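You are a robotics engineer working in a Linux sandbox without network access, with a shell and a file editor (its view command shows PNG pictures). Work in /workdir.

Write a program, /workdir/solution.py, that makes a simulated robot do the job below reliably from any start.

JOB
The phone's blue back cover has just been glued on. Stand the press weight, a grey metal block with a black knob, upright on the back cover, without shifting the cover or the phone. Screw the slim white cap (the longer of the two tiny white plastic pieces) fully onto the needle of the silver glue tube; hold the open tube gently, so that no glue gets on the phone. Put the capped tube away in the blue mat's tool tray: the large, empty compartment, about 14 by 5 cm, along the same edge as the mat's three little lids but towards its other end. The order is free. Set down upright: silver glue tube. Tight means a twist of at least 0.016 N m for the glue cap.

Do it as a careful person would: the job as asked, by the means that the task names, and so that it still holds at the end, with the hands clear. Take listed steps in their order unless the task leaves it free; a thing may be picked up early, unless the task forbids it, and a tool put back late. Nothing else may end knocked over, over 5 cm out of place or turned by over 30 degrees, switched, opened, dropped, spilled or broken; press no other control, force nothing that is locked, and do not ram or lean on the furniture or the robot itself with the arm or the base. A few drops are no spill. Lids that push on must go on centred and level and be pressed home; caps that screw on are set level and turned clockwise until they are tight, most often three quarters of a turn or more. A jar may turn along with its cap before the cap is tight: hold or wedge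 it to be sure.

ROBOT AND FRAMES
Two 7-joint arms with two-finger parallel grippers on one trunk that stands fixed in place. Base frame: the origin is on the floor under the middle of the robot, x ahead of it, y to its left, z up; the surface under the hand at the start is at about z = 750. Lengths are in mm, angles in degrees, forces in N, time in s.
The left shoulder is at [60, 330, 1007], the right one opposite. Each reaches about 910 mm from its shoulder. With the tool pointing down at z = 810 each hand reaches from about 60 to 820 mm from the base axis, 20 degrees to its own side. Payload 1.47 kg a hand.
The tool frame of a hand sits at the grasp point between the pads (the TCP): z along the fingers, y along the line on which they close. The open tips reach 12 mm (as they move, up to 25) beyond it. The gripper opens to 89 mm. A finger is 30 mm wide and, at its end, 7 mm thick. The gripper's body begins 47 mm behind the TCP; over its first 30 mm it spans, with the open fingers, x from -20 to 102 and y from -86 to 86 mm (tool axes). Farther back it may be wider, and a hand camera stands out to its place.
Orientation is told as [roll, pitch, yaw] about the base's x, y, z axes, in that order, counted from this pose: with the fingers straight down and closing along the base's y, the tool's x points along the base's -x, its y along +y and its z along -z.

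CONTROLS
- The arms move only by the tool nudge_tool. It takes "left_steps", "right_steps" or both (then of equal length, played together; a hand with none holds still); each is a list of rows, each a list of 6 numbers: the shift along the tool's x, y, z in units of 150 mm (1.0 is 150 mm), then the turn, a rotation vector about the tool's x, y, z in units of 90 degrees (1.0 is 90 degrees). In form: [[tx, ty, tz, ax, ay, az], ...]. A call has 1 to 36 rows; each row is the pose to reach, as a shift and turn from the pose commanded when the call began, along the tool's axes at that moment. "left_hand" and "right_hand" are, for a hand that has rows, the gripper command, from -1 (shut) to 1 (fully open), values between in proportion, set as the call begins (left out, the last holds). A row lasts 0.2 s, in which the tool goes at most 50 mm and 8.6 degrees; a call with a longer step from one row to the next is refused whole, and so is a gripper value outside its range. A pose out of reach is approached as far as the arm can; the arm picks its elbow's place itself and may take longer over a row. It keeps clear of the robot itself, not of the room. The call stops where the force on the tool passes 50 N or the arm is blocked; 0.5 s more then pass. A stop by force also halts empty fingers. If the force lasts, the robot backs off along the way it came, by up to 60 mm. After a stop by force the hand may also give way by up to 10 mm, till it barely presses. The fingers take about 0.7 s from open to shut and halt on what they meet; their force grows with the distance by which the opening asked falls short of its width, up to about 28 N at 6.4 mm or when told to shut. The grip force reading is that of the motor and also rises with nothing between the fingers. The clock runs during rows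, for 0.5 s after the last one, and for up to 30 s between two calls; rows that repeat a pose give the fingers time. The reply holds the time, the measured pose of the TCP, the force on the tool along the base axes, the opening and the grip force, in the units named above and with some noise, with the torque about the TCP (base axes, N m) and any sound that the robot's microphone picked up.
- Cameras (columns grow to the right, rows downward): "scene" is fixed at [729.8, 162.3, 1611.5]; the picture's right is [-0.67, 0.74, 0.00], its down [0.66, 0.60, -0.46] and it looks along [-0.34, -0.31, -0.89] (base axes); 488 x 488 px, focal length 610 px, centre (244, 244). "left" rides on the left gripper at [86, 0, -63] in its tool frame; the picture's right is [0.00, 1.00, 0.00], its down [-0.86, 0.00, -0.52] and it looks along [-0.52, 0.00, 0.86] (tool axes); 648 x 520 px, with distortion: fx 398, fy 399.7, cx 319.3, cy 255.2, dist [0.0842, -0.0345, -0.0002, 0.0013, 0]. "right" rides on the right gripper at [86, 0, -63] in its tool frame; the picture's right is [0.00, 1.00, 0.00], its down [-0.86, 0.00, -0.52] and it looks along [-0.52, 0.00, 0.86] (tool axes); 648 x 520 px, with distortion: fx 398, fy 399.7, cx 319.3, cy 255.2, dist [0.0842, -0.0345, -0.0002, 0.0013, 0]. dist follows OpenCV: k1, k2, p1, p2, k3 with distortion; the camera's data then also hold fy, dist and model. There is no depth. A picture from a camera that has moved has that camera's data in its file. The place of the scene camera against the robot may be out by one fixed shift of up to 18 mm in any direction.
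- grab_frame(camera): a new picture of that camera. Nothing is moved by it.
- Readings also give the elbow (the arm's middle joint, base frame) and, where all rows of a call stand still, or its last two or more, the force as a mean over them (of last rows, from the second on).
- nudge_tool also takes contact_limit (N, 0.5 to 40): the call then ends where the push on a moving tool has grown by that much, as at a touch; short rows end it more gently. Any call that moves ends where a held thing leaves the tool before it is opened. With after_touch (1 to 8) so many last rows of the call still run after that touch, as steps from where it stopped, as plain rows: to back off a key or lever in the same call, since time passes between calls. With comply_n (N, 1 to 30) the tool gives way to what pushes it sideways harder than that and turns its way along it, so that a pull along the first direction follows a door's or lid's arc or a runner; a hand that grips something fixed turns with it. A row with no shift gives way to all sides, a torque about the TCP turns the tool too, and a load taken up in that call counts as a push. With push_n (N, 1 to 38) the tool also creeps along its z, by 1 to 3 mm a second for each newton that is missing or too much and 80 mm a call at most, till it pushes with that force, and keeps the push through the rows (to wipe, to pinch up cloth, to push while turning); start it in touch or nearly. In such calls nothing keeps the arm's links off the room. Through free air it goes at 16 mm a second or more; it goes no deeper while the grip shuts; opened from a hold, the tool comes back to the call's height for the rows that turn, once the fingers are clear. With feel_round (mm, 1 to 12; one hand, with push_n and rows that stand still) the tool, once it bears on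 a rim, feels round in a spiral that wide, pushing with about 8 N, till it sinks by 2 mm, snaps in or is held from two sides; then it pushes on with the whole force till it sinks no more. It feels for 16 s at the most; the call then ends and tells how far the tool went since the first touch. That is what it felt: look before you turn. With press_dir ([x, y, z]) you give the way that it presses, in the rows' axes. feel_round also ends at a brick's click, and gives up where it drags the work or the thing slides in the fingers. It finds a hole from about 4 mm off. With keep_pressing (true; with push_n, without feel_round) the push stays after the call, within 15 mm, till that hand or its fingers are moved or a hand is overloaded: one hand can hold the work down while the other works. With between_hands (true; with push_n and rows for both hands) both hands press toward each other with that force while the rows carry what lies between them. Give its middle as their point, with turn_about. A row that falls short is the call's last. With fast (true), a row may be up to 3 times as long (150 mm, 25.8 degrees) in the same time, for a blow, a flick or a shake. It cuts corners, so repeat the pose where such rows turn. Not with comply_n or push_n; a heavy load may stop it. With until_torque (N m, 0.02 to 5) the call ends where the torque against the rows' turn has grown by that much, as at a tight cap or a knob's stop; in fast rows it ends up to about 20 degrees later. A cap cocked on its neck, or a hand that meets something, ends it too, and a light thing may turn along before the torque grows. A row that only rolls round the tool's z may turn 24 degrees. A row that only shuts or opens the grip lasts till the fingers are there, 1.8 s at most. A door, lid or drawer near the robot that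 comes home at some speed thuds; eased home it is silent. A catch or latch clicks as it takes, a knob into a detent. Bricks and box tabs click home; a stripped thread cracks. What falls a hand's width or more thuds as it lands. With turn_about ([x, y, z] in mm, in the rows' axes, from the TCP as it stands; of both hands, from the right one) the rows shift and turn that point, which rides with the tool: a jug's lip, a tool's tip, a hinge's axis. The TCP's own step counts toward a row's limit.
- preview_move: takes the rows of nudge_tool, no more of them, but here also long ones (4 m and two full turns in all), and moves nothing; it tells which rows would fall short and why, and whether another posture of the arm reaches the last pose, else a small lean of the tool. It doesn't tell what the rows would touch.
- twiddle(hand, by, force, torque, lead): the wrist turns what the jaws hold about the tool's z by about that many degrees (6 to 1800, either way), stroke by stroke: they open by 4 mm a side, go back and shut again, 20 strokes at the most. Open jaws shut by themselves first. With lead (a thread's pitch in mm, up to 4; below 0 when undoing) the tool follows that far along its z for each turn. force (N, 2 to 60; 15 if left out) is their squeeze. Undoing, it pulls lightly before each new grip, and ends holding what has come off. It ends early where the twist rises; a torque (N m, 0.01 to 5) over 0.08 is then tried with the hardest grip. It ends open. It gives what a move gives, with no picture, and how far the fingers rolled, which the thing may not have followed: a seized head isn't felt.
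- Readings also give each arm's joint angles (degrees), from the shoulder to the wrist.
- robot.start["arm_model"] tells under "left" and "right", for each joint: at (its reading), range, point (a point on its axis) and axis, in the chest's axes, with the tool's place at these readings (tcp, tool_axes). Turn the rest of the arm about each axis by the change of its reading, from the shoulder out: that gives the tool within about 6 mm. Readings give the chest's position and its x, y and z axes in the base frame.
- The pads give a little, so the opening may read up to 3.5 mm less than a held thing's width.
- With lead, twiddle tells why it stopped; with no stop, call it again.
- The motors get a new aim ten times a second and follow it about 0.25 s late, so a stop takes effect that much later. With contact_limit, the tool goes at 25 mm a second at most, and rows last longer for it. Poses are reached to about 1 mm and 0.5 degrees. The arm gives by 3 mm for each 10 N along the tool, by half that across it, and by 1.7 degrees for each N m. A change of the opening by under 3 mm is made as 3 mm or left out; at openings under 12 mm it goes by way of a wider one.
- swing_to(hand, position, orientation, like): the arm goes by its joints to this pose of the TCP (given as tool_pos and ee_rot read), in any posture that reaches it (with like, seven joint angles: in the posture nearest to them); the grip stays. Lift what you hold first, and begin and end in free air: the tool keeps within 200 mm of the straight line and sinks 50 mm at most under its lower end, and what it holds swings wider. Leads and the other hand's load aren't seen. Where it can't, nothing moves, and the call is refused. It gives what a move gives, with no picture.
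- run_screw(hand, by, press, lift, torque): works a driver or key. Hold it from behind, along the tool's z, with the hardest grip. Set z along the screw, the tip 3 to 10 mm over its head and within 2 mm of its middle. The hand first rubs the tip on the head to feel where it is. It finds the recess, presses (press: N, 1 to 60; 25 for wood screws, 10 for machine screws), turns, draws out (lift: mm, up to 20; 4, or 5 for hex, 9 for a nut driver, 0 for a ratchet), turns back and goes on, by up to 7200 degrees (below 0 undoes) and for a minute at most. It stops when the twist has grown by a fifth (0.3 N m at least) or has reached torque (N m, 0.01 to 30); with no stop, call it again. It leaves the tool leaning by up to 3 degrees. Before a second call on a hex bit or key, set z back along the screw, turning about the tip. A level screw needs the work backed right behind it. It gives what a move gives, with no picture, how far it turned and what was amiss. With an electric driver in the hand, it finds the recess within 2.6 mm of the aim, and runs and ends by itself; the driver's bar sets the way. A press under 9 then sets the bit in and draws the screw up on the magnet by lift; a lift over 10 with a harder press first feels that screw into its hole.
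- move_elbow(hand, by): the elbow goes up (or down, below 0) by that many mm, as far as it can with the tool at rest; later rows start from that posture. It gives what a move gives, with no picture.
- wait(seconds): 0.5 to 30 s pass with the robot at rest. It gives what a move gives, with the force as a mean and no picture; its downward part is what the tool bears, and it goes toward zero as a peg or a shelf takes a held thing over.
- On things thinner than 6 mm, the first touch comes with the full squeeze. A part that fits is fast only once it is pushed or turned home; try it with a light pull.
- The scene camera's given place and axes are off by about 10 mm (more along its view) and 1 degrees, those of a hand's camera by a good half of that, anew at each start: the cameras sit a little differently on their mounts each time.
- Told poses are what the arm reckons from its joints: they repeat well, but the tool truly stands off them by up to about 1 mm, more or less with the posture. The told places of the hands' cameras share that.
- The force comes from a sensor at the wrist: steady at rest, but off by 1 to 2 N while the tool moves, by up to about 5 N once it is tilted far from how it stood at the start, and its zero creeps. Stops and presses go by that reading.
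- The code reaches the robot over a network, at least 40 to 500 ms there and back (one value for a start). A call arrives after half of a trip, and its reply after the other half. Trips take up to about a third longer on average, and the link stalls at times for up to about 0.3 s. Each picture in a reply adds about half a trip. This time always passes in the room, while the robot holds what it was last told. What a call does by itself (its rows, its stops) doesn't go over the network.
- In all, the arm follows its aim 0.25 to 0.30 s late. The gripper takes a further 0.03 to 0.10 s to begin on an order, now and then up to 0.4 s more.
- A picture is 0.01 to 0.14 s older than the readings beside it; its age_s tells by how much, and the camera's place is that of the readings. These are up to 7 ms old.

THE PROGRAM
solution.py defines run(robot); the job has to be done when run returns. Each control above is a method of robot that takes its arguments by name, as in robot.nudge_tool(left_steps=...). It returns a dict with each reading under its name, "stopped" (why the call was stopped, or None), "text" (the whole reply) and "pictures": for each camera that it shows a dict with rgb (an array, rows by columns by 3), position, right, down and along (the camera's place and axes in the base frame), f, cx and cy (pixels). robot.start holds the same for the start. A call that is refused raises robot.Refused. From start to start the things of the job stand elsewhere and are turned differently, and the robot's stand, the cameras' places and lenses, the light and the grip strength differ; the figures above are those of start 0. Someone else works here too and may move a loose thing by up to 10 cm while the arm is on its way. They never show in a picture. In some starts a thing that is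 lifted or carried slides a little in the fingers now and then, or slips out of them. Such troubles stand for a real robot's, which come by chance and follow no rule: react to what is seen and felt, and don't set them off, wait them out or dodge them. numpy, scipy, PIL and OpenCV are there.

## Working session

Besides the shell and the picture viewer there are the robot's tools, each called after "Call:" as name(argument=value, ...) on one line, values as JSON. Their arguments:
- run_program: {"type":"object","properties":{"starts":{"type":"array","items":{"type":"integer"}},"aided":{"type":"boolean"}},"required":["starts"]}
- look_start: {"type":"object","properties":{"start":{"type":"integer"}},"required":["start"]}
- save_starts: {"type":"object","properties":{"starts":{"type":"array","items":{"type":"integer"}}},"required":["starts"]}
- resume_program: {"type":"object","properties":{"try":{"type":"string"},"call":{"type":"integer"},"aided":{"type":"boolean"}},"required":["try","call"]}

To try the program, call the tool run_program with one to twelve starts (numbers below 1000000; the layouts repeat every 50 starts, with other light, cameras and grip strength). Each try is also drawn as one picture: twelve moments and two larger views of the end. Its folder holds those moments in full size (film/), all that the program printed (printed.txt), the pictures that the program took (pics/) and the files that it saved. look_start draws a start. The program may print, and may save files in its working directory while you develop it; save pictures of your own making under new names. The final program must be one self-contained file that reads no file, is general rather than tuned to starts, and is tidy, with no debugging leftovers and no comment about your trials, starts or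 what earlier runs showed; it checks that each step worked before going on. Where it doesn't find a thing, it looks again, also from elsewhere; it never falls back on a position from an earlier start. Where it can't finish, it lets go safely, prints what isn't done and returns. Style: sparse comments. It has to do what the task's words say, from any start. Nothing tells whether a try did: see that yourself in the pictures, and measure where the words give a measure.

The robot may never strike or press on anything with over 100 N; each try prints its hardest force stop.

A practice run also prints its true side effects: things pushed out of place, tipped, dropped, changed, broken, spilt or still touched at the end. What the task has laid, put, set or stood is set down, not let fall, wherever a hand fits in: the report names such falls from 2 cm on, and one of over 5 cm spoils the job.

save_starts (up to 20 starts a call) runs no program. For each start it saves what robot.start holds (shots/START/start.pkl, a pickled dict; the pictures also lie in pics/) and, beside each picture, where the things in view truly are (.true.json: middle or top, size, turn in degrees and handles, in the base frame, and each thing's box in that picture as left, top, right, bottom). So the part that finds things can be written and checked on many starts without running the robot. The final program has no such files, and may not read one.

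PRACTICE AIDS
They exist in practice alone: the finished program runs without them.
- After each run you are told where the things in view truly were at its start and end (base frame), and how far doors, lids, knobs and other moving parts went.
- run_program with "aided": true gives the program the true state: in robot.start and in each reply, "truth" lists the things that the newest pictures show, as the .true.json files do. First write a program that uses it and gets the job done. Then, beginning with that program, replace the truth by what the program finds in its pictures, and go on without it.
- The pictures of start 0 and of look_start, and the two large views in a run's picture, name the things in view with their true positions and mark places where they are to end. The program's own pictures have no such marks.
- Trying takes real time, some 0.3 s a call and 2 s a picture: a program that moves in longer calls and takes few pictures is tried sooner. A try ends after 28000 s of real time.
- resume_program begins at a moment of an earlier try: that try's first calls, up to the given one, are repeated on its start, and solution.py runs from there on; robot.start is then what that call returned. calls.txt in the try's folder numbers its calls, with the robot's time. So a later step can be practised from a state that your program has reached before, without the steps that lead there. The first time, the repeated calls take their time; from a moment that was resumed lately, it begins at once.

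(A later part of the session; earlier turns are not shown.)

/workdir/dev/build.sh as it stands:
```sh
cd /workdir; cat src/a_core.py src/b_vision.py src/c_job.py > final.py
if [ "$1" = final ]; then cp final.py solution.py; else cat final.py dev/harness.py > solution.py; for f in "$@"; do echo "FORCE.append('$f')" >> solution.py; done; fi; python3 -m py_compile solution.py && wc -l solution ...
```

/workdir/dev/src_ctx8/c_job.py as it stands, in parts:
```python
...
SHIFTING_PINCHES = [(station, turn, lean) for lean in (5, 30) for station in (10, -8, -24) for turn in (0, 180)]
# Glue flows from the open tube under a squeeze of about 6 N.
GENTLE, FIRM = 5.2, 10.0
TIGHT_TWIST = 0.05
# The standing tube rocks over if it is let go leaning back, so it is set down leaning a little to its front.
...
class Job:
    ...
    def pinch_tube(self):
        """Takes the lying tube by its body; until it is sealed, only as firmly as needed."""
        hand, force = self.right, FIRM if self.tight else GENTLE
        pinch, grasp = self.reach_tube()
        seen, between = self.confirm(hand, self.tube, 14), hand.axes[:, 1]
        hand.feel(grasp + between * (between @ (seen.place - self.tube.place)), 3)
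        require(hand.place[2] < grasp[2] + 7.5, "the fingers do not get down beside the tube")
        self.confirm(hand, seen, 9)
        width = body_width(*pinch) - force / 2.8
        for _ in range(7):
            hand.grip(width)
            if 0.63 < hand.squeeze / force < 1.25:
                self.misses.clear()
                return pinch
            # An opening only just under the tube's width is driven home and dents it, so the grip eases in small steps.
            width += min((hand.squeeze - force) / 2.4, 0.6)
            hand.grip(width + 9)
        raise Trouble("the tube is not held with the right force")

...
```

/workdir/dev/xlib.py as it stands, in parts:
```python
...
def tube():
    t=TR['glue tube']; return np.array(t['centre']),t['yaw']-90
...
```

Call:
run_program(starts=[208,219,227], aided=true)

```text
start 208: the program ran to its end; ended at 492 s after 286 calls; force stops 0; side effects: none; picture: runs/074_start208/film.png
truly, at the start (base frame, mm): press weight middle [718.0, -151.0, 776.0], turned -103.0 degrees; phone back cover middle [484.0, -25.0, 762.0], turned -90.0 degrees; glue tube middle [501.0, -162.0, 766.0], turned 171.0 degrees; mat tool tray top [622.0, -187.0, 753.0], turned -90.0 degrees; screwdriver swivel cap middle [455.0, -336.0, 759.0], turned to 0.0 degrees (shut 0.0, open 360.0); glue cap middle [483.0, 89.0, 757.0], turned -175.0 degrees; opened phone middle [484.0, -25.0, 757.0], turned -83.0 degrees; precision screwdriver middle [520.0, -347.0, 757.0], turned 81.0 degrees; sensor ribbon middle [462.0, -68.0, 762.0]; paste jar lid middle [423.0, 250.0, 769.0], turned -90.0 degrees; stained wipe middle [458.0, 221.0, 754.0], its own corners [[463.0, 189.0, 750.0], [457.0, 182.0, 751.0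], [450.0, 189.0, 752.0], [450.0, 198.0, 753.0]], 31% lying open; solder paste jar middle [423.0, 250.0, 760.0], turned -90.0 degrees; silicone repair mat middle [510.0, -81.0, 754.0], turned -90.0 degrees; metal opening pick middle [585.0, 55.0, 755.0], turned -90.0 degrees; dispensing tip middle [593.0, 101.0, 756.0], turned -144.0 degrees; holder thumb screw middle [546.0, 232.0, 772.0], turned to 0.0 degrees (shut 0.0, open 360.0)
truly, at the end (base frame, mm): press weight middle [484.0, -22.0, 788.0], turned -84.0 degrees; phone back cover middle [484.0, -25.0, 762.0], turned -90.0 degrees; glue tube middle [623.0, -186.0, 806.0], turned -90.0 degrees; mat tool tray top [623.0, -187.0, 753.0], turned -90.0 degrees; screwdriver swivel cap middle [455.0, -336.0, 759.0], turned to 0.0 degrees (shut 0.0, open 360.0); paste jar lid middle [423.0, 250.0, 769.0], turned -90.0 degrees; precision screwdriver middle [520.0, -347.0, 757.0], turned 81.0 degrees; solder paste jar middle [423.0, 250.0, 760.0], turned -90.0 degrees; stained wipe middle [458.0, 221.0, 754.0], its own corners [[463.0, 189.0, 750.0], [457.0, 182.0, 751.0], [450.0, 189.0, 752.0], [450.0, 198.0, 753.0]], 31% lying open; holder thumb screw middle [546.0, 232.0, 772.0], turned to 0.0 degrees (shut 0.0, open 360.0); holder backstop middle [546.0, 232.0, 760.0], slid to 0.0 (shut 0.0, open 20.0); battery charger middle [533.0, -547.0, 758.0], turned -90.0 degrees; glue cap middle [623.0, -186.0, 850.0], turned -1.0 degrees; charger switch middle [506.0, -599.0, 769.0], slid to 0.0 (shut 0.0, open 10.0); sprung holder jaw middle [592.0, 222.0, 762.0], slid to -0.0 (shut 0.0, open 24.0); circuit board holder middle [589.0, 225.0, 760.0], turned -102.0 degrees
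truly, parts that move: screwdriver swivel cap turns from 0 (shut) to 360 (open) degrees: 0 at the start, 0 to 0 on the way, 0 at the end; holder thumb screw turns from 0 (shut) to 360 (open) degrees: 0 at the start, 0 to 0 on the way, 0 at the end; stripper switch slides from 0 (shut) to 8 (open) mm: 0 at the start, 0 to 0 on the way, 0 at the end; holder backstop slides from 0 (shut) to 20 (open) mm: 0 at the start, 0 to 0 on the way, 0 at the end; sprung holder jaw slides from 0 (shut) to 24 (open) mm: -0 at the start, -0 to -0 on the way, -0 at the end; right mat lid turns from 0 (shut) to 150 (open) degrees: -0 at the start, -0 to -0 on the way, -0 at the end; middle mat lid turns from 0 (shut) to 150 (open) degrees: -0 at the start, -0 to -0 on the way, -0 at the end; left mat lid turns from 0 (shut) to 150 (open) degrees: -0 at the start, -0 to -0 on the way, -0 at the end
stand_tube: the lying open tube has been moved
stow: forced
stow: tipped

start 219: the program ran to its end; ended at 663 s after 336 calls; force stops 0; side effects: none; picture: runs/074_start219/film.png
truly, at the start (base frame, mm): press weight middle [753.0, -113.0, 776.0], turned 82.0 degrees; phone back cover middle [534.0, 25.0, 762.0], turned -90.0 degrees; glue tube middle [551.0, -112.0, 766.0], turned 171.0 degrees; mat tool tray top [672.0, -137.0, 753.0], turned -90.0 degrees; glue cap middle [533.0, 139.0, 757.0], turned -175.0 degrees; paste jar lid middle [473.0, 300.0, 769.0], turned -90.0 degrees; stained wipe middle [508.0, 271.0, 754.0], its own corners [[513.0, 239.0, 750.0], [507.0, 232.0, 751.0], [500.0, 239.0, 752.0], [500.0, 248.0, 753.0]], 31% lying open; solder paste jar middle [473.0, 300.0, 760.0], turned -90.0 degrees; opened phone middle [534.0,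 25.0, 757.0], turned -83.0 degrees; holder thumb screw middle [596.0, 282.0, 772.0], turned to 0.0 degrees (shut 0.0, open 360.0); sensor ribbon middle [512.0, -18.0, 762.0]; holder backstop middle [596.0, 282.0, 760.0], slid to 0.0 (shut 0.0, open 20.0); screwdriver swivel cap middle [505.0, -286.0, 759.0], turned to 0.0 degrees (shut 0.0, open 360.0); dispensing tip middle [643.0, 151.0, 756.0], turned -144.0 degrees; metal opening pick middle [635.0, 105.0, 755.0], turned -90.0 degrees; sprung holder jaw middle [642.0, 272.0, 762.0], slid to -0.0 (shut 0.0, open 24.0)
truly, at the end (base frame, mm): press weight middle [531.0, 26.0, 788.0], turned 96.0 degrees; phone back cover middle [534.0, 25.0, 762.0], turned -90.0 degrees; glue tube middle [670.0, -134.0, 806.0], turned 91.0 degrees; mat tool tray top [673.0, -137.0, 753.0], turned -90.0 degrees; paste jar lid middle [473.0, 300.0, 769.0], turned -90.0 degrees; solder paste jar middle [473.0, 300.0, 760.0], turned -90.0 degrees; screwdriver swivel cap middle [505.0, -286.0, 759.0], turned to 0.1 degrees (shut 0.0, open 360.0); stained wipe middle [508.0, 271.0, 754.0], its own corners [[513.0, 239.0, 750.0], [507.0, 232.0, 751.0], [500.0, 239.0, 752.0], [500.0, 248.0, 753.0]], 31% lying open; precision screwdriver middle [570.0, -297.0, 757.0], turned 81.0 degrees; battery charger middle [583.0, -497.0, 758.0], turned -90.0 degrees; charger switch middle [556.0, -549.0, 769.0], slid to 0.0 (shut 0.0, open 10.0); glue cap middle [670.0, -134.0, 850.0], turned -178.0 degrees; spare battery middle [700.0, -495.0, 752.0], turned -87.0 degrees; dispensing tip middle [643.0, 151.0, 756.0], turned -144.0 degrees; metal opening pick middle [636.0, 105.0, 755.0], turned -90.0 degrees; spare battery middle [705.0, -575.0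, 752.0], turned -94.0 degrees
truly, parts that move: holder thumb screw turns from 0 (shut) to 360 (open) degrees: 0 at the start, 0 to 0 on the way, 0 at the end; holder backstop slides from 0 (shut) to 20 (open) mm: 0 at the start, 0 to 0 on the way, 0 at the end; screwdriver swivel cap turns from 0 (shut) to 360 (open) degrees: 0 at the start, 0 to 0.1 on the way, 0.1 at the end; sprung holder jaw slides from 0 (shut) to 24 (open) mm: -0 at the start, -0 to -0 on the way, -0 at the end; charger switch slides from 0 (shut) to 10 (open) mm: 0 at the start, 0 to 0 on the way, 0 at the end; right mat lid turns from 0 (shut) to 150 (open) degrees: -0 at the start, -0 to -0 on the way, -0 at the end; middle mat lid turns from 0 (shut) to 150 (open) degrees: -0 at the start, -0 to -0 on the way, -0 at the end; left mat lid turns from 0 (shut) to 150 (open) degrees: -0 at the start, -0 to -0 on the way, -0 at the end
stow: the right hand lost what it held
stow: forced
stow: tipped

start 227: the program ran to its end; ended at 662 s after 318 calls; force stops 0; side effects: none; picture: runs/074_start227/film.png
truly, at the start (base frame, mm): press weight middle [820.0, -53.0, 776.0], turned -50.0 degrees; phone back cover middle [434.0, 25.0, 762.0], turned -90.0 degrees; glue tube middle [451.0, -112.0, 766.0], turned 171.0 degrees; mat tool tray top [572.0, -137.0, 753.0], turned -90.0 degrees; screwdriver swivel cap middle [405.0, -286.0, 759.0], turned to 0.0 degrees (shut 0.0, open 360.0); precision screwdriver middle [470.0, -297.0, 757.0], turned 81.0 degrees; sensor ribbon middle [412.0, -18.0, 762.0]; silicone repair mat middle [460.0, -31.0, 754.0], turned -90.0 degrees; glue cap middle [433.0, 139.0, 757.0], turned -175.0 degrees; holder thumb screw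 middle [496.0, 282.0, 772.0], turned to 0.0 degrees (shut 0.0, open 360.0); paste jar lid middle [373.0, 300.0, 769.0], turned -90.0 degrees; stained wipe middle [408.0, 271.0, 754.0], its own corners [[413.0, 239.0, 750.0], [407.0, 232.0, 751.0], [400.0, 239.0, 752.0], [400.0, 248.0, 753.0]], 31% lying open; opened phone middle [434.0, 25.0, 757.0], turned -83.0 degrees; holder backstop middle [496.0, 282.0, 760.0], slid to 0.0 (shut 0.0, open 20.0); solder paste jar middle [373.0, 300.0, 760.0], turned -90.0 degrees; sprung holder jaw middle [542.0, 272.0, 762.0], slid to -0.0 (shut 0.0, open 24.0)
truly, at the end (base frame, mm): press weight middle [432.0, 28.0, 788.0], turned -84.0 degrees; phone back cover middle [433.0, 25.0, 762.0], turned -90.0 degrees; glue tube middle [570.0, -136.0, 806.0], turned 90.0 degrees; mat tool tray top [573.0, -137.0, 753.0], turned -90.0 degrees; paste jar lid middle [373.0, 300.0, 769.0], turned -90.0 degrees; solder paste jar middle [373.0, 300.0, 760.0], turned -90.0 degrees; screwdriver swivel cap middle [405.0, -286.0, 759.0], turned to -0.0 degrees (shut 0.0, open 360.0); precision screwdriver middle [470.0, -297.0, 757.0], turned 81.0 degrees; stained wipe middle [408.0, 271.0, 754.0], its own corners [[413.0, 239.0, 750.0], [407.0, 232.0, 751.0], [400.0, 239.0, 752.0], [400.0, 248.0, 753.0]], 31% lying open; battery charger middle [483.0, -497.0, 758.0], turned -90.0 degrees; charger switch middle [456.0, -549.0, 769.0], slid to 0.0 (shut 0.0, open 10.0); glue stripper motor middle [601.0, 366.0, 774.0], turned 22.0 degrees; circuit board holder middle [539.0, 275.0, 760.0], turned -102.0 degrees; stripper rod middle [628.0, 299.0, 773.0], turned to 0.0 degrees (shut 0.0, open 360.0); glue cap middle [570.0, -136.0, 850.0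], turned -180.0 degrees; spare battery middle [600.0, -495.0, 752.0], turned -87.0 degrees
truly, parts that move: screwdriver swivel cap turns from 0 (shut) to 360 (open) degrees: 0 at the start, 0 to 0 on the way, -0 at the end; holder thumb screw turns from 0 (shut) to 360 (open) degrees: 0 at the start, 0 to 0 on the way, 0 at the end; holder backstop slides from 0 (shut) to 20 (open) mm: 0 at the start, 0 to 0 on the way, 0 at the end; sprung holder jaw slides from 0 (shut) to 24 (open) mm: -0 at the start, -0 to -0 on the way, -0 at the end; stripper switch slides from 0 (shut) to 8 (open) mm: 0 at the start, 0 to 0 on the way, 0 at the end; right mat lid turns from 0 (shut) to 150 (open) degrees: -0 at the start, -0 to -0 on the way, -0 at the end; middle mat lid turns from 0 (shut) to 150 (open) degrees: -0 at the start, -0 to -0 on the way, -0 at the end; stripper rod turns from 0 (shut) to 360 (open) degrees: 0 at the start, 0 to 0 on the way, 0 at the end
stand_tube: the lying open tube is not where it was looked for
stow: forced
stow: tipped
```

```bash
cd /workdir; python3 dev/sm.py 074; for s in 208 219 227; do echo $s; grep -A6 PINCH runs/074_start$s/log.txt | grep -E "PINCH|grip" | cut -c1-100; done
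```

```text
208: find_ {[501, -162, 766] y171 t90} stand <46 (20, 0, -12)> <46 the lying open tube has been moved> find_ {[479, -203, 766] y-179 t90} stand <66 (20, 0, -12)> t(-1.|t1) cap_t tight R360 R533 place stow <308 drop 0.72> <308 forced> find_ {[584, -190, 811] y113 t0} stow <343 tipped> find_ {[535, -212, 763] y115 t83} stand <366 (10, 0, 5)> find_ {[491, -180, 761] y-1 t79} stand <410 (20, 0, -12)> t(-11.|t12) t(1.|t0) stow z873.5 
    491 END [484, -22, 788] y-84 t1 [484, -25, 762] y-90 t1 [623, -186, 806] y-90 t0 [623, -186, 850] y-1 t0
219: find_ {[551, -112, 766] y171 t90} stand <55 (20, 0, -12)> t(-0.2|t1) cap_t tight R360 place stow <311 the right hand lost what it held> find_ {[511, -237, 762] y173 t78} stand <337 (10, 0, 5)> find_ {[515, -132, 761] y1 t79} stand <387 (20, 0, -12)> t(-15.|t16) t(1.|t1) stow <446 drop 0.86> <446 forced> find_ {[649, -139, 811] y-86 t0} stow <501 tipped> find_ {[580, -144, 768] y-86 t94} stand <527 (10, 0, 5)> find_ {[516, -132, 766] y-179 t90} stand <568 (20, 0, -12)> t(1.|t1) stow z873.2 
    662 END [531, 26, 788] y96 t1 [534, 25, 762] y-90 t1 [670, -134, 806] y91 t0 [670, -134, 850] y-178 t0
227: find_ {[451, -112, 766] y171 t90} stand <51 (20, 0, -12)> <51 the lying open tube is not where it was looked for> find_ {[385, -120, 766] y175 t90} stand <75 (20, 0, -12)> t(-0.6|t1) cap_t tight R360 R531 place stow <368 drop 0.31> <368 forced> find_ {[467, -149, 761] y85 t79} stand <393 (10, 0, 5)> find_ {[494, -131, 761] y0 t79} stand <433 (20, 0, -12)> t(-10.6|t12) t(1.|t0) stow <496 tipped> find_ {[491, -254, 768] y-2 t90} stand <521 (10, 0, 5)> find_ {[494, -131, 766] y-180 t90} stand <570 (20, 0, -12)> t(1.|t1) stow z874.1 
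    662 END [432, 28, 788] y-84 t1 [433, 25, 762] y-90 t1 [570, -136, 806] y90 t0 [570, -136, 850] y-180 t0
208
46   PINCH (20, 0, -12)
48   grip 64.8 r [ 504.9 -141.1  820.9] h81 l-12 w64.8 g0.0 F[0.2 0.  0.2] j6 52
66   PINCH (20, 0, -12)
71   grip 29.7 r [ 478.8 -183.4  781.8] h91 l-12 w31.5 g5.1 F[ 0.3 -0.3  0.8] j6 40
366   PINCH (10, 0, 5)
371   grip 28.9 r [ 526.3 -216.6  779.3] h-155 l5 w32.5 g6.8 F[ 0.  -0.4 -0.2] j6 42
390   grip 50.5 r [ 492.  -169.7  779.4] h90 l5 w50.5 g0.0 F[ 0.1 -0.4 -0.3] j6 30
410   PINCH (20, 0, -12)
415   grip 27.9 r [ 492.6 -162.1  781.4] h89 l-12 w31.5 g8.7 F[ 0.2 -0.2  0.5] j6 43
219
55   PINCH (20, 0, -12)
60   grip 29.7 r [554.2 -92.8 781.4] h81 l-12 w31.8 g5.6 F[-0.2  0.2  0.6] j6 53
337   PINCH (10, 0, 5)
343   grip 28.9 r [ 509.7 -246.8  780.7] h-98 l5 w32.6 g10.3 F[0.3 0.4 0.4] j6 36
365   grip 49.4 r [ 516.4 -120.7  781.9] h90 l5 w49.6 g0.1 F[0.1 0.1 0.3] j6 38
387   PINCH (20, 0, -12)
394   grip 27.9 r [ 515.2 -114.6  781.5] h91 l-12 w31.4 g10.1 F[ 0.3 -0.1  0.5] j6 46
527   PINCH (10, 0, 5)
534   grip 28.9 r [ 569.3 -144.4  780.1] h183 l5 w31.8 g7.4 F[0.5 0.6 0.4] j6 48
546   grip 49.8 r [ 516.  -121.2  778.7] h90 l6 w50.0 g0.0 F[0.  0.4 0.3] j6 34
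568   PINCH (20, 0, -12)
573   grip 27.9 r [ 516.3 -113.8  781.6] h91 l-12 w31.4 g13.5 F[0.3 0.5 0.6] j6 46
575   grip 37.5 r [ 516.3 -113.8  781.6] h91 l-12 w38.1 g0.1 F[0.1 0.4 0.6] j6 46
577   grip 28.5 r [ 516.4 -113.8  781.7] h91 l-12 w31.4 g13.1 F[-0.2  0.5  0.8] j6 46
227
51   PINCH (20, 0, -12)
54   grip 64.0 r [453.6 -93.  822.1] h81 l-12 w64.0 g0.0 F[ 0.  -0.6  0. ] j6 52
75   PINCH (20, 0, -12)
81   grip 29.7 r [ 386.7 -100.3  781.2] h85 l-12 w31.9 g5.5 F[0.4 0.1 0.6] j6 42
393   PINCH (10, 0, 5)
399   grip 28.9 r [ 456.8 -147.6  780.1] h175 l5 w31.9 g9.5 F[ 0.2 -0.7  0.4] j6 38
412   grip 49.9 r [ 493.6 -120.6  780.4] h90 l5 w49.6 g0.0 F[-0.2 -0.6  0.7] j6 33
433   PINCH (20, 0, -12)
440   grip 27.9 r [ 494.3 -113.4  781.8] h90 l-12 w31.5 g11.2 F[ 0.5 -0.7  0.6] j6 46
521   PINCH (10, 0, 5)
528   grip 28.9 r [ 491.1 -263.6  780.3] h-93 l5 w32.5 g11.3 F[ 1.6 -0.9  2.9] j6 32
548   grip 49.9 r [ 493.9 -121.1  779.3] h90 l5 w50.0 g0.1 F[ 0.4 -0.2  1. ] j6 32
570   PINCH (20, 0, -12)
577   grip 27.9 r [ 493.7 -112.4  781.2] h91 l-12 w31.5 g12.6 F[ 0.5 -0.2  1.1] j6 46
578   grip 37.5 r [ 493.7 -112.4  781.2] h91 l-12 w37.6 g0.1 F[0.7 0.  1.1] j6 46
580   grip 28.5 r [ 493.7 -112.4  781.3] h91 l-12 w31.5 g13.3 F[ 0.8 -0.1  1.1] j6 46
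```

```bash
cd /workdir; awk '$1>=568 && $1<=610' runs/074_start219/log.txt | grep -E "grip|feel" | cut -c1-100; awk '$1>=570 && $1<=610' runs/074_start227/log.txt | grep -E "grip|feel" | cut -c1-100; echo; grep -h -E "grip 29\.7 r" runs/07[234]_start*/log.txt | grep -o "g[0-9.]* F" | tr -d 'gF' | sort -n | tr '\n' ' '
```

```text
571   feel False r [ 516.2 -113.9  781.4] h91 l-12 w46.6 g0.1 F[-0.1  0.3  0.5] j6 46
573   grip 27.9 r [ 516.3 -113.8  781.6] h91 l-12 w31.4 g13.5 F[0.3 0.5 0.6] j6 46
575   grip 37.5 r [ 516.3 -113.8  781.6] h91 l-12 w38.1 g0.1 F[0.1 0.4 0.6] j6 46
577   grip 28.5 r [ 516.4 -113.8  781.7] h91 l-12 w31.4 g13.1 F[-0.2  0.5  0.8] j6 46
578   grip 38.1 r [ 516.4 -113.7  781.7] h91 l-12 w38.1 g0.0 F[-0.2  0.5  0.8] j6 46
580   grip 29.1 r [ 516.4 -113.8  781.7] h91 l-12 w31.4 g10.0 F[0.1 0.7 0.7] j6 46
594   feel True r [ 516.  -202.6  823.7] h90 l79 w31.4 g9.9 F[-0.3  1.9  1.8] j6 80
596   grip 55.0 r [ 515.9 -202.6  823.7] h90 l79 w55.1 g0.0 F[-0.7  1.7  1. ] j6 80
574   feel False r [ 494.  -112.3  781. ] h91 l-12 w46.7 g0.1 F[ 0.5 -0.2  0.8] j6 45
577   grip 27.9 r [ 493.7 -112.4  781.2] h91 l-12 w31.5 g12.6 F[ 0.5 -0.2  1.1] j6 46
578   grip 37.5 r [ 493.7 -112.4  781.2] h91 l-12 w37.6 g0.1 F[0.7 0.  1.1] j6 46
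580   grip 28.5 r [ 493.7 -112.4  781.3] h91 l-12 w31.5 g13.3 F[ 0.8 -0.1  1.1] j6 46
582   grip 38.1 r [ 493.7 -112.4  781.2] h91 l-12 w37.6 g0.1 F[0.8 0.1 1.1] j6 46
583   grip 29.1 r [ 493.7 -112.4  781.3] h91 l-12 w31.5 g10.3 F[0.9 0.  1.2] j6 46
598   feel True r [ 493.7 -201.3  823.7] h90 l79 w31.5 g10.3 F[0.1 0.4 1.7] j6 78
600   grip 55.0 r [ 493.7 -201.4  823.8] h90 l79 w54.7 g0.0 F[0.1 0.2 1.3] j6 78

3.2  3.6  4.0  4.0  4.5  4.5  5.1  5.1  5.3  5.3  5.4  5.5  5.6  5.9  6.1  
```

```bash
cd /workdir; python3 - <<'E'
p='src/c_job.py'; s=open(p).read()
s=s.replace("""# Glue flows from the open tube under a squeeze of about 6 N.
GENTLE, FIRM = 5.2, 10.0
""","""# Least, wanted and most squeeze on the tube. Glue flows from the open tube under about 6 N.
GENTLE, FIRM = (3.3, 5.2, 6.5), (6.3, 10.0, 16.0)
""")
s=s.replace("""        hand, force = self.right, FIRM if self.tight else GENTLE
""","""        hand, (least, force, most) = self.right, FIRM if self.tight else GENTLE
""")
s=s.replace("if 0.63 < hand.squeeze / force < 1.25:","if least < hand.squeeze < most:")
open(p,'w').write(s)
E
bash dev/build.sh final; awk 'length>120' solution.py | wc -l; grep -n -i -E "truth|open\(|pickle|start [0-9]" solution.py; python3 -m pyflakes solution.py 2>&1 | head
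```

```text
910 solution.py
0
python3.13: No module named pyflakes
```

Call:
run_program(starts=[253,260,274,286,289])

```text
start 253: the program ran to its end; ended at 350 s after 176 calls; force stops 0; side effects: none; picture: runs/075_start253/film.png
truly, at the start (base frame, mm): press weight middle [820.0, -4.0, 776.0], turned -93.0 degrees; phone back cover middle [434.0, 75.0, 762.0], turned -90.0 degrees; glue tube middle [451.0, -62.0, 766.0], turned 171.0 degrees; mat tool tray top [572.0, -87.0, 753.0], turned -90.0 degrees; dispensing tip middle [543.0, 201.0, 756.0], turned -144.0 degrees; glue cap middle [433.0, 189.0, 757.0], turned -175.0 degrees; metal opening pick middle [535.0, 155.0, 755.0], turned -90.0 degrees; left mat lid middle [585.0, 208.0, 759.0], turned to -0.0 degrees (shut 0.0, open 150.0); middle mat lid middle [585.0, 166.0, 759.0], turned to -0.0 degrees (shut 0.0, open 150.0); holder thumb screw middle [496.0, 332.0, 772.0], turned to 0.0 degrees (shut 0.0, open 360.0); right mat lid middle [585.0, 124.0, 759.0], turned to -0.0 degrees (shut 0.0, open 150.0); sprung holder jaw middle [542.0, 322.0, 762.0], slid to -0.0 (shut 0.0, open 24.0); holder backstop middle [496.0, 332.0, 760.0], slid to 0.0 (shut 0.0, open 20.0); circuit board holder middle [539.0, 325.0, 760.0], turned -102.0 degrees; opened phone middle [434.0, 75.0, 757.0], turned -83.0 degrees; holder side jaw middle [593.0, 325.0, 762.0], slid to 0.0 (shut 0.0, open 16.0)
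truly, at the end (base frame, mm): press weight middle [435.0, 77.0, 788.0], turned -84.0 degrees; phone back cover middle [434.0, 75.0, 762.0], turned -90.0 degrees; glue tube middle [572.0, -87.0, 806.0], turned 89.0 degrees; mat tool tray top [573.0, -87.0, 753.0], turned -90.0 degrees; paste jar lid middle [373.0, 350.0, 769.0], turned -90.0 degrees; solder paste jar middle [373.0, 350.0, 760.0], turned -90.0 degrees; stained wipe middle [408.0, 321.0, 754.0], its own corners [[413.0, 289.0, 750.0], [407.0, 282.0, 751.0], [400.0, 289.0, 752.0], [400.0, 298.0, 753.0]], 31% lying open; battery charger middle [483.0, -447.0, 758.0], turned -90.0 degrees; charger switch middle [456.0, -499.0, 769.0], slid to 0.0 (shut 0.0, open 10.0); screwdriver swivel cap middle [405.0, -236.0, 759.0], turned to 0.0 degrees (shut 0.0, open 360.0); precision screwdriver middle [470.0, -247.0, 757.0], turned 81.0 degrees; circuit board holder middle [539.0, 325.0, 760.0], turned -102.0 degrees; glue stripper motor middle [601.0, 416.0, 774.0], turned 22.0 degrees; stripper rod middle [628.0, 349.0, 773.0], turned to 0.0 degrees (shut 0.0, open 360.0); temperature dial middle [377.0, 634.0, 801.0], turned to 0.0 degrees (shut 0.0, open 240.0); spare battery middle [600.0, -445.0, 752.0], turned -87.0 degrees
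truly, parts that move: left mat lid turns from 0 (shut) to 150 (open) degrees: -0 at the start, -0 to -0 on the way, -0 at the end; middle mat lid turns from 0 (shut) to 150 (open) degrees: -0 at the start, -0 to -0 on the way, -0 at the end; holder thumb screw turns from 0 (shut) to 360 (open) degrees: 0 at the start, 0 to 0 on the way, 0 at the end; right mat lid turns from 0 (shut) to 150 (open) degrees: -0 at the start, -0 to -0 on the way, -0 at the end; sprung holder jaw slides from 0 (shut) to 24 (open) mm: -0 at the start, -0 to -0 on the way, -0 at the end; holder backstop slides from 0 (shut) to 20 (open) mm: 0 at the start, 0 to 0 on the way, 0 at the end; holder side jaw slides from 0 (shut) to 16 (open) mm: 0 at the start, 0 to 0 on the way, 0 at the end; stripper switch slides from 0 (shut) to 8 (open) mm: 0 at the start, 0 to 0 on the way, 0 at the end

start 260: the program ran to its end; ended at 364 s after 197 calls; force stops 0; side effects: none; picture: runs/075_start260/film.png
truly, at the start (base frame, mm): press weight middle [755.0, -44.0, 776.0], turned 102.0 degrees; phone back cover middle [534.0, 75.0, 762.0], turned -90.0 degrees; glue tube middle [551.0, -62.0, 766.0], turned 171.0 degrees; mat tool tray top [672.0, -87.0, 753.0], turned -90.0 degrees; glue cap middle [533.0, 189.0, 757.0], turned -175.0 degrees; screwdriver swivel cap middle [505.0, -236.0, 759.0], turned to 0.0 degrees (shut 0.0, open 360.0); opened phone middle [534.0, 75.0, 757.0], turned -83.0 degrees; paste jar lid middle [473.0, 350.0, 769.0], turned -90.0 degrees; sensor ribbon middle [512.0, 32.0, 762.0]; stained wipe middle [508.0, 321.0, 754.0], its own corners [[513.0, 289.0, 750.0], [507.0, 282.0, 751.0], [500.0, 289.0, 752.0], [500.0, 298.0, 753.0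]], 31% lying open; precision screwdriver middle [570.0, -247.0, 757.0], turned 81.0 degrees; solder paste jar middle [473.0, 350.0, 760.0], turned -90.0 degrees; holder thumb screw middle [596.0, 332.0, 772.0], turned to 0.0 degrees (shut 0.0, open 360.0); metal opening pick middle [635.0, 155.0, 755.0], turned -90.0 degrees; silicone repair mat middle [560.0, 19.0, 754.0], turned -90.0 degrees; dispensing tip middle [643.0, 201.0, 756.0], turned -144.0 degrees
truly, at the end (base frame, mm): press weight middle [534.0, 76.0, 788.0], turned 99.0 degrees; phone back cover middle [534.0, 75.0, 762.0], turned -90.0 degrees; glue tube middle [674.0, -86.0, 806.0], turned 88.0 degrees; mat tool tray top [673.0, -87.0, 753.0], turned -90.0 degrees; paste jar lid middle [473.0, 350.0, 769.0], turned -90.0 degrees; solder paste jar middle [473.0, 350.0, 760.0], turned -90.0 degrees; stained wipe middle [508.0, 321.0, 754.0], its own corners [[513.0, 289.0, 750.0], [507.0, 282.0, 751.0], [500.0, 289.0, 752.0], [500.0, 298.0, 753.0]], 31% lying open; screwdriver swivel cap middle [505.0, -236.0, 759.0], turned to 0.0 degrees (shut 0.0, open 360.0); purple wire middle [406.0, 471.0, 713.0]; charger switch middle [556.0, -499.0, 769.0], slid to 0.0 (shut 0.0, open 10.0); battery charger middle [583.0, -447.0, 758.0], turned -90.0 degrees; precision screwdriver middle [570.0, -247.0, 757.0], turned 81.0 degrees; sprung holder jaw middle [642.0, 322.0, 762.0], slid to -0.0 (shut 0.0, open 24.0); circuit board holder middle [639.0, 325.0, 760.0], turned -102.0 degrees; blue wire middle [411.0, 609.0, 706.0]; glue stripper motor middle [701.0, 416.0, 774.0], turned 22.0 degrees
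truly, parts that move: screwdriver swivel cap turns from 0 (shut) to 360 (open) degrees: 0 at the start, 0 to 0 on the way, 0 at the end; holder thumb screw turns from 0 (shut) to 360 (open) degrees: 0 at the start, 0 to 0 on the way, 0 at the end; holder backstop slides from 0 (shut) to 20 (open) mm: 0 at the start, 0 to 0 on the way, 0 at the end; sprung holder jaw slides from 0 (shut) to 24 (open) mm: -0 at the start, -0 to -0 on the way, -0 at the end; right mat lid turns from 0 (shut) to 150 (open) degrees: -0 at the start, -0 to -0 on the way, -0 at the end; middle mat lid turns from 0 (shut) to 150 (open) degrees: -0 at the start, -0 to -0 on the way, -0 at the end; left mat lid turns from 0 (shut) to 150 (open) degrees: -0 at the start, -0 to -0 on the way, -0 at the end; temperature dial turns from 0 (shut) to 240 (open) degrees: 0 at the start, 0 to 0 on the way, 0 at the end
place_weight: the weight is not where it was looked for

start 274: the program ran to its end; ended at 292 s after 182 calls; force stops 0; side effects: none; picture: runs/075_start274/film.png
truly, at the start (base frame, mm): press weight middle [714.0, -68.0, 776.0], turned 89.0 degrees; phone back cover middle [484.0, 25.0, 762.0], turned -90.0 degrees; glue tube middle [501.0, -112.0, 766.0], turned 171.0 degrees; mat tool tray top [622.0, -137.0, 753.0], turned -90.0 degrees; glue cap middle [483.0, 139.0, 757.0], turned -175.0 degrees; opened phone middle [484.0, 25.0, 757.0], turned -83.0 degrees; paste jar lid middle [423.0, 300.0, 769.0], turned -90.0 degrees; stained wipe middle [458.0, 271.0, 754.0], its own corners [[463.0, 239.0, 750.0], [457.0, 232.0, 751.0], [450.0, 239.0, 752.0], [450.0, 248.0, 753.0]], 31% lying open; sensor ribbon middle [462.0, -18.0, 762.0];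 holder thumb screw middle [546.0, 282.0, 772.0], turned to 0.0 degrees (shut 0.0, open 360.0); metal opening pick middle [585.0, 105.0, 755.0], turned -90.0 degrees; dispensing tip middle [593.0, 151.0, 756.0], turned -144.0 degrees; solder paste jar middle [423.0, 300.0, 760.0], turned -90.0 degrees; holder backstop middle [546.0, 282.0, 760.0], slid to 0.0 (shut 0.0, open 20.0); silicone repair mat middle [510.0, -31.0, 754.0], turned -90.0 degrees; left mat lid middle [635.0, 158.0, 759.0], turned to -0.0 degrees (shut 0.0, open 150.0)
truly, at the end (base frame, mm): press weight middle [483.0, 25.0, 788.0], turned 98.0 degrees; phone back cover middle [484.0, 25.0, 762.0], turned -90.0 degrees; glue tube middle [620.0, -137.0, 806.0], turned 89.0 degrees; mat tool tray top [623.0, -137.0, 753.0], turned -90.0 degrees; paste jar lid middle [423.0, 300.0, 769.0], turned -90.0 degrees; solder paste jar middle [423.0, 300.0, 760.0], turned -90.0 degrees; screwdriver swivel cap middle [455.0, -286.0, 759.0], turned to 0.0 degrees (shut 0.0, open 360.0); stained wipe middle [458.0, 271.0, 754.0], its own corners [[463.0, 239.0, 750.0], [457.0, 232.0, 751.0], [450.0, 239.0, 752.0], [450.0, 248.0, 753.0]], 31% lying open; precision screwdriver middle [520.0, -297.0, 757.0], turned 81.0 degrees; purple wire middle [356.0, 421.0, 713.0]; battery charger middle [533.0, -497.0, 758.0], turned -90.0 degrees; charger switch middle [506.0, -549.0, 769.0], slid to 0.0 (shut 0.0, open 10.0); sprung holder jaw middle [592.0, 272.0, 762.0], slid to -0.0 (shut 0.0, open 24.0); circuit board holder middle [589.0, 275.0, 760.0], turned -102.0 degrees; glue stripper motor middle [651.0, 366.0, 774.0], turned 22.0 degrees; blue wire middle [361.0, 559.0, 706.0]
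truly, parts that move: holder thumb screw turns from 0 (shut) to 360 (open) degrees: 0 at the start, 0 to 0 on the way, 0 at the end; holder backstop slides from 0 (shut) to 20 (open) mm: 0 at the start, 0 to 0 on the way, 0 at the end; left mat lid turns from 0 (shut) to 150 (open) degrees: -0 at the start, -0 to -0 on the way, -0 at the end; stripper switch slides from 0 (shut) to 8 (open) mm: 0 at the start, 0 to 0 on the way, 0 at the end; sprung holder jaw slides from 0 (shut) to 24 (open) mm: -0 at the start, -0 to -0 on the way, -0 at the end; screwdriver swivel cap turns from 0 (shut) to 360 (open) degrees: 0 at the start, 0 to 0 on the way, 0 at the end; right mat lid turns from 0 (shut) to 150 (open) degrees: -0 at the start, -0 to -0 on the way, -0 at the end; middle mat lid turns from 0 (shut) to 150 (open) degrees: -0 at the start, -0 to -0 on the way, -0 at the end

start 286: the program ran to its end; ended at 294 s after 180 calls; force stops 0; side effects: none; picture: runs/075_start286/film.png
truly, at the start (base frame, mm): press weight middle [765.0, -217.0, 776.0], turned -115.0 degrees; phone back cover middle [534.0, -25.0, 762.0], turned -90.0 degrees; glue tube middle [551.0, -162.0, 766.0], turned 171.0 degrees; mat tool tray top [672.0, -187.0, 753.0], turned -90.0 degrees; screwdriver swivel cap middle [505.0, -336.0, 759.0], turned to 0.0 degrees (shut 0.0, open 360.0); precision screwdriver middle [570.0, -347.0, 757.0], turned 81.0 degrees; glue cap middle [533.0, 89.0, 757.0], turned -175.0 degrees; sensor ribbon middle [512.0, -68.0, 762.0]; opened phone middle [534.0, -25.0, 757.0], turned -83.0 degrees; paste jar lid middle [473.0, 250.0, 769.0], turned -90.0 degrees; solder paste jar middle [473.0, 250.0, 760.0], turned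 -90.0 degrees; stained wipe middle [508.0, 221.0, 754.0], its own corners [[513.0, 189.0, 750.0], [507.0, 182.0, 751.0], [500.0, 189.0, 752.0], [500.0, 198.0, 753.0]], 31% lying open; battery charger middle [583.0, -547.0, 758.0], turned -90.0 degrees; silicone repair mat middle [560.0, -81.0, 754.0], turned -90.0 degrees; holder thumb screw middle [596.0, 232.0, 772.0], turned to 0.0 degrees (shut 0.0, open 360.0); metal opening pick middle [635.0, 55.0, 755.0], turned -90.0 degrees
truly, at the end (base frame, mm): press weight middle [533.0, -23.0, 788.0], turned -84.0 degrees; phone back cover middle [534.0, -25.0, 762.0], turned -90.0 degrees; glue tube middle [673.0, -186.0, 806.0], turned 91.0 degrees; mat tool tray top [673.0, -187.0, 753.0], turned -90.0 degrees; screwdriver swivel cap middle [505.0, -336.0, 759.0], turned to 0.0 degrees (shut 0.0, open 360.0); paste jar lid middle [473.0, 250.0, 769.0], turned -90.0 degrees; solder paste jar middle [473.0, 250.0, 760.0], turned -90.0 degrees; precision screwdriver middle [570.0, -347.0, 757.0], turned 81.0 degrees; stained wipe middle [508.0, 221.0, 754.0], its own corners [[513.0, 189.0, 750.0], [507.0, 182.0, 751.0], [500.0, 189.0, 752.0], [500.0, 198.0, 753.0]], 31% lying open; battery charger middle [583.0, -547.0, 758.0], turned -90.0 degrees; charger switch middle [556.0, -599.0, 769.0], slid to 0.0 (shut 0.0, open 10.0); glue cap middle [673.0, -186.0, 850.0], turned 180.0 degrees; sprung holder jaw middle [642.0, 222.0, 762.0], slid to -0.0 (shut 0.0, open 24.0); circuit board holder middle [639.0, 225.0, 760.0], turned -102.0 degrees; glue stripper motor middle [701.0, 316.0, 774.0], turned 22.0 degrees; holder side jaw middle [693.0, 225.0, 762.0], slid to 0.0 (shut 0.0, open 16.0)
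truly, parts that move: screwdriver swivel cap turns from 0 (shut) to 360 (open) degrees: 0 at the start, 0 to 0 on the way, 0 at the end; holder thumb screw turns from 0 (shut) to 360 (open) degrees: 0 at the start, 0 to 0 on the way, 0 at the end; holder backstop slides from 0 (shut) to 20 (open) mm: 0 at the start, 0 to 0 on the way, 0 at the end; sprung holder jaw slides from 0 (shut) to 24 (open) mm: -0 at the start, -0 to -0 on the way, -0 at the end; charger switch slides from 0 (shut) to 10 (open) mm: 0 at the start, 0 to 0 on the way, 0 at the end; right mat lid turns from 0 (shut) to 150 (open) degrees: -0 at the start, -0 to -0 on the way, -0 at the end; middle mat lid turns from 0 (shut) to 150 (open) degrees: -0 at the start, -0 to -0 on the way, -0 at the end; left mat lid turns from 0 (shut) to 150 (open) degrees: -0 at the start, -0 to -0 on the way, -0 at the end

start 289: the program ran to its end; ended at 496 s after 269 calls; force stops 0; side effects: none; picture: runs/075_start289/film.png
truly, at the start (base frame, mm): press weight middle [819.0, 0.0, 776.0], turned -87.0 degrees; phone back cover middle [434.0, 75.0, 762.0], turned -90.0 degrees; glue tube middle [451.0, -62.0, 766.0], turned 171.0 degrees; mat tool tray top [572.0, -87.0, 753.0], turned -90.0 degrees; stripper rod middle [628.0, 349.0, 773.0], turned to 0.0 degrees (shut 0.0, open 360.0); holder thumb screw middle [496.0, 332.0, 772.0], turned to 0.0 degrees (shut 0.0, open 360.0); sprung holder jaw middle [542.0, 322.0, 762.0], slid to -0.0 (shut 0.0, open 24.0); holder side jaw middle [593.0, 325.0, 762.0], slid to 0.0 (shut 0.0, open 16.0); stripper switch middle [588.0, 449.0, 801.0], slid to 0.0 (shut 0.0, open 8.0); circuit board holder middle [539.0, 325.0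, 760.0], turned -102.0 degrees; holder backstop middle [496.0, 332.0, 760.0], slid to 0.0 (shut 0.0, open 20.0); glue stripper motor middle [601.0, 416.0, 774.0], turned 22.0 degrees; left mat lid middle [585.0, 208.0, 759.0], turned to -0.0 degrees (shut 0.0, open 150.0); dispensing tip middle [543.0, 201.0, 756.0], turned -144.0 degrees; screwdriver swivel cap middle [405.0, -236.0, 759.0], turned to 0.0 degrees (shut 0.0, open 360.0); middle mat lid middle [585.0, 166.0, 759.0], turned to -0.0 degrees (shut 0.0, open 150.0)
truly, at the end (base frame, mm): press weight middle [433.0, 77.0, 788.0], turned -84.0 degrees; phone back cover middle [434.0, 75.0, 762.0], turned -90.0 degrees; glue tube middle [570.0, -85.0, 806.0], turned -90.0 degrees; paste jar lid middle [373.0, 350.0, 769.0], turned -90.0 degrees; solder paste jar middle [373.0, 350.0, 760.0], turned -90.0 degrees; stained wipe middle [408.0, 321.0, 754.0], its own corners [[413.0, 289.0, 750.0], [407.0, 282.0, 751.0], [400.0, 289.0, 752.0], [400.0, 298.0, 753.0]], 31% lying open; battery charger middle [483.0, -447.0, 758.0], turned -90.0 degrees; charger switch middle [456.0, -499.0, 769.0], slid to 0.0 (shut 0.0, open 10.0); screwdriver swivel cap middle [405.0, -236.0, 759.0], turned to 0.0 degrees (shut 0.0, open 360.0); precision screwdriver middle [470.0, -247.0, 757.0], turned 81.0 degrees; circuit board holder middle [539.0, 325.0, 760.0], turned -102.0 degrees; glue stripper motor middle [601.0, 416.0, 774.0], turned 22.0 degrees; purple wire middle [306.0, 471.0, 713.0]; stripper rod middle [628.0, 349.0, 773.0], turned to 0.0 degrees (shut 0.0, open 360.0); spare battery middle [600.0, -445.0, 752.0], turned -87.0 degrees; left mat lid middle [585.0, 208.0, 759.0], turned to -0.0 degrees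 (shut 0.0, open 150.0)
truly, parts that move: stripper rod turns from 0 (shut) to 360 (open) degrees: 0 at the start, 0 to 0 on the way, 0 at the end; holder thumb screw turns from 0 (shut) to 360 (open) degrees: 0 at the start, 0 to 0 on the way, 0 at the end; sprung holder jaw slides from 0 (shut) to 24 (open) mm: -0 at the start, -0 to -0 on the way, -0 at the end; holder side jaw slides from 0 (shut) to 16 (open) mm: 0 at the start, 0 to 0 on the way, 0 at the end; stripper switch slides from 0 (shut) to 8 (open) mm: 0 at the start, 0 to 0 on the way, 0 at the end; holder backstop slides from 0 (shut) to 20 (open) mm: 0 at the start, 0 to 0 on the way, 0 at the end; left mat lid turns from 0 (shut) to 150 (open) degrees: -0 at the start, -0 to -0 on the way, -0 at the end; screwdriver swivel cap turns from 0 (shut) to 360 (open) degrees: 0 at the start, 0 to 0 on the way, 0 at the end
place_weight: the left hand lost what it held
stow: the right hand lost what it held
```

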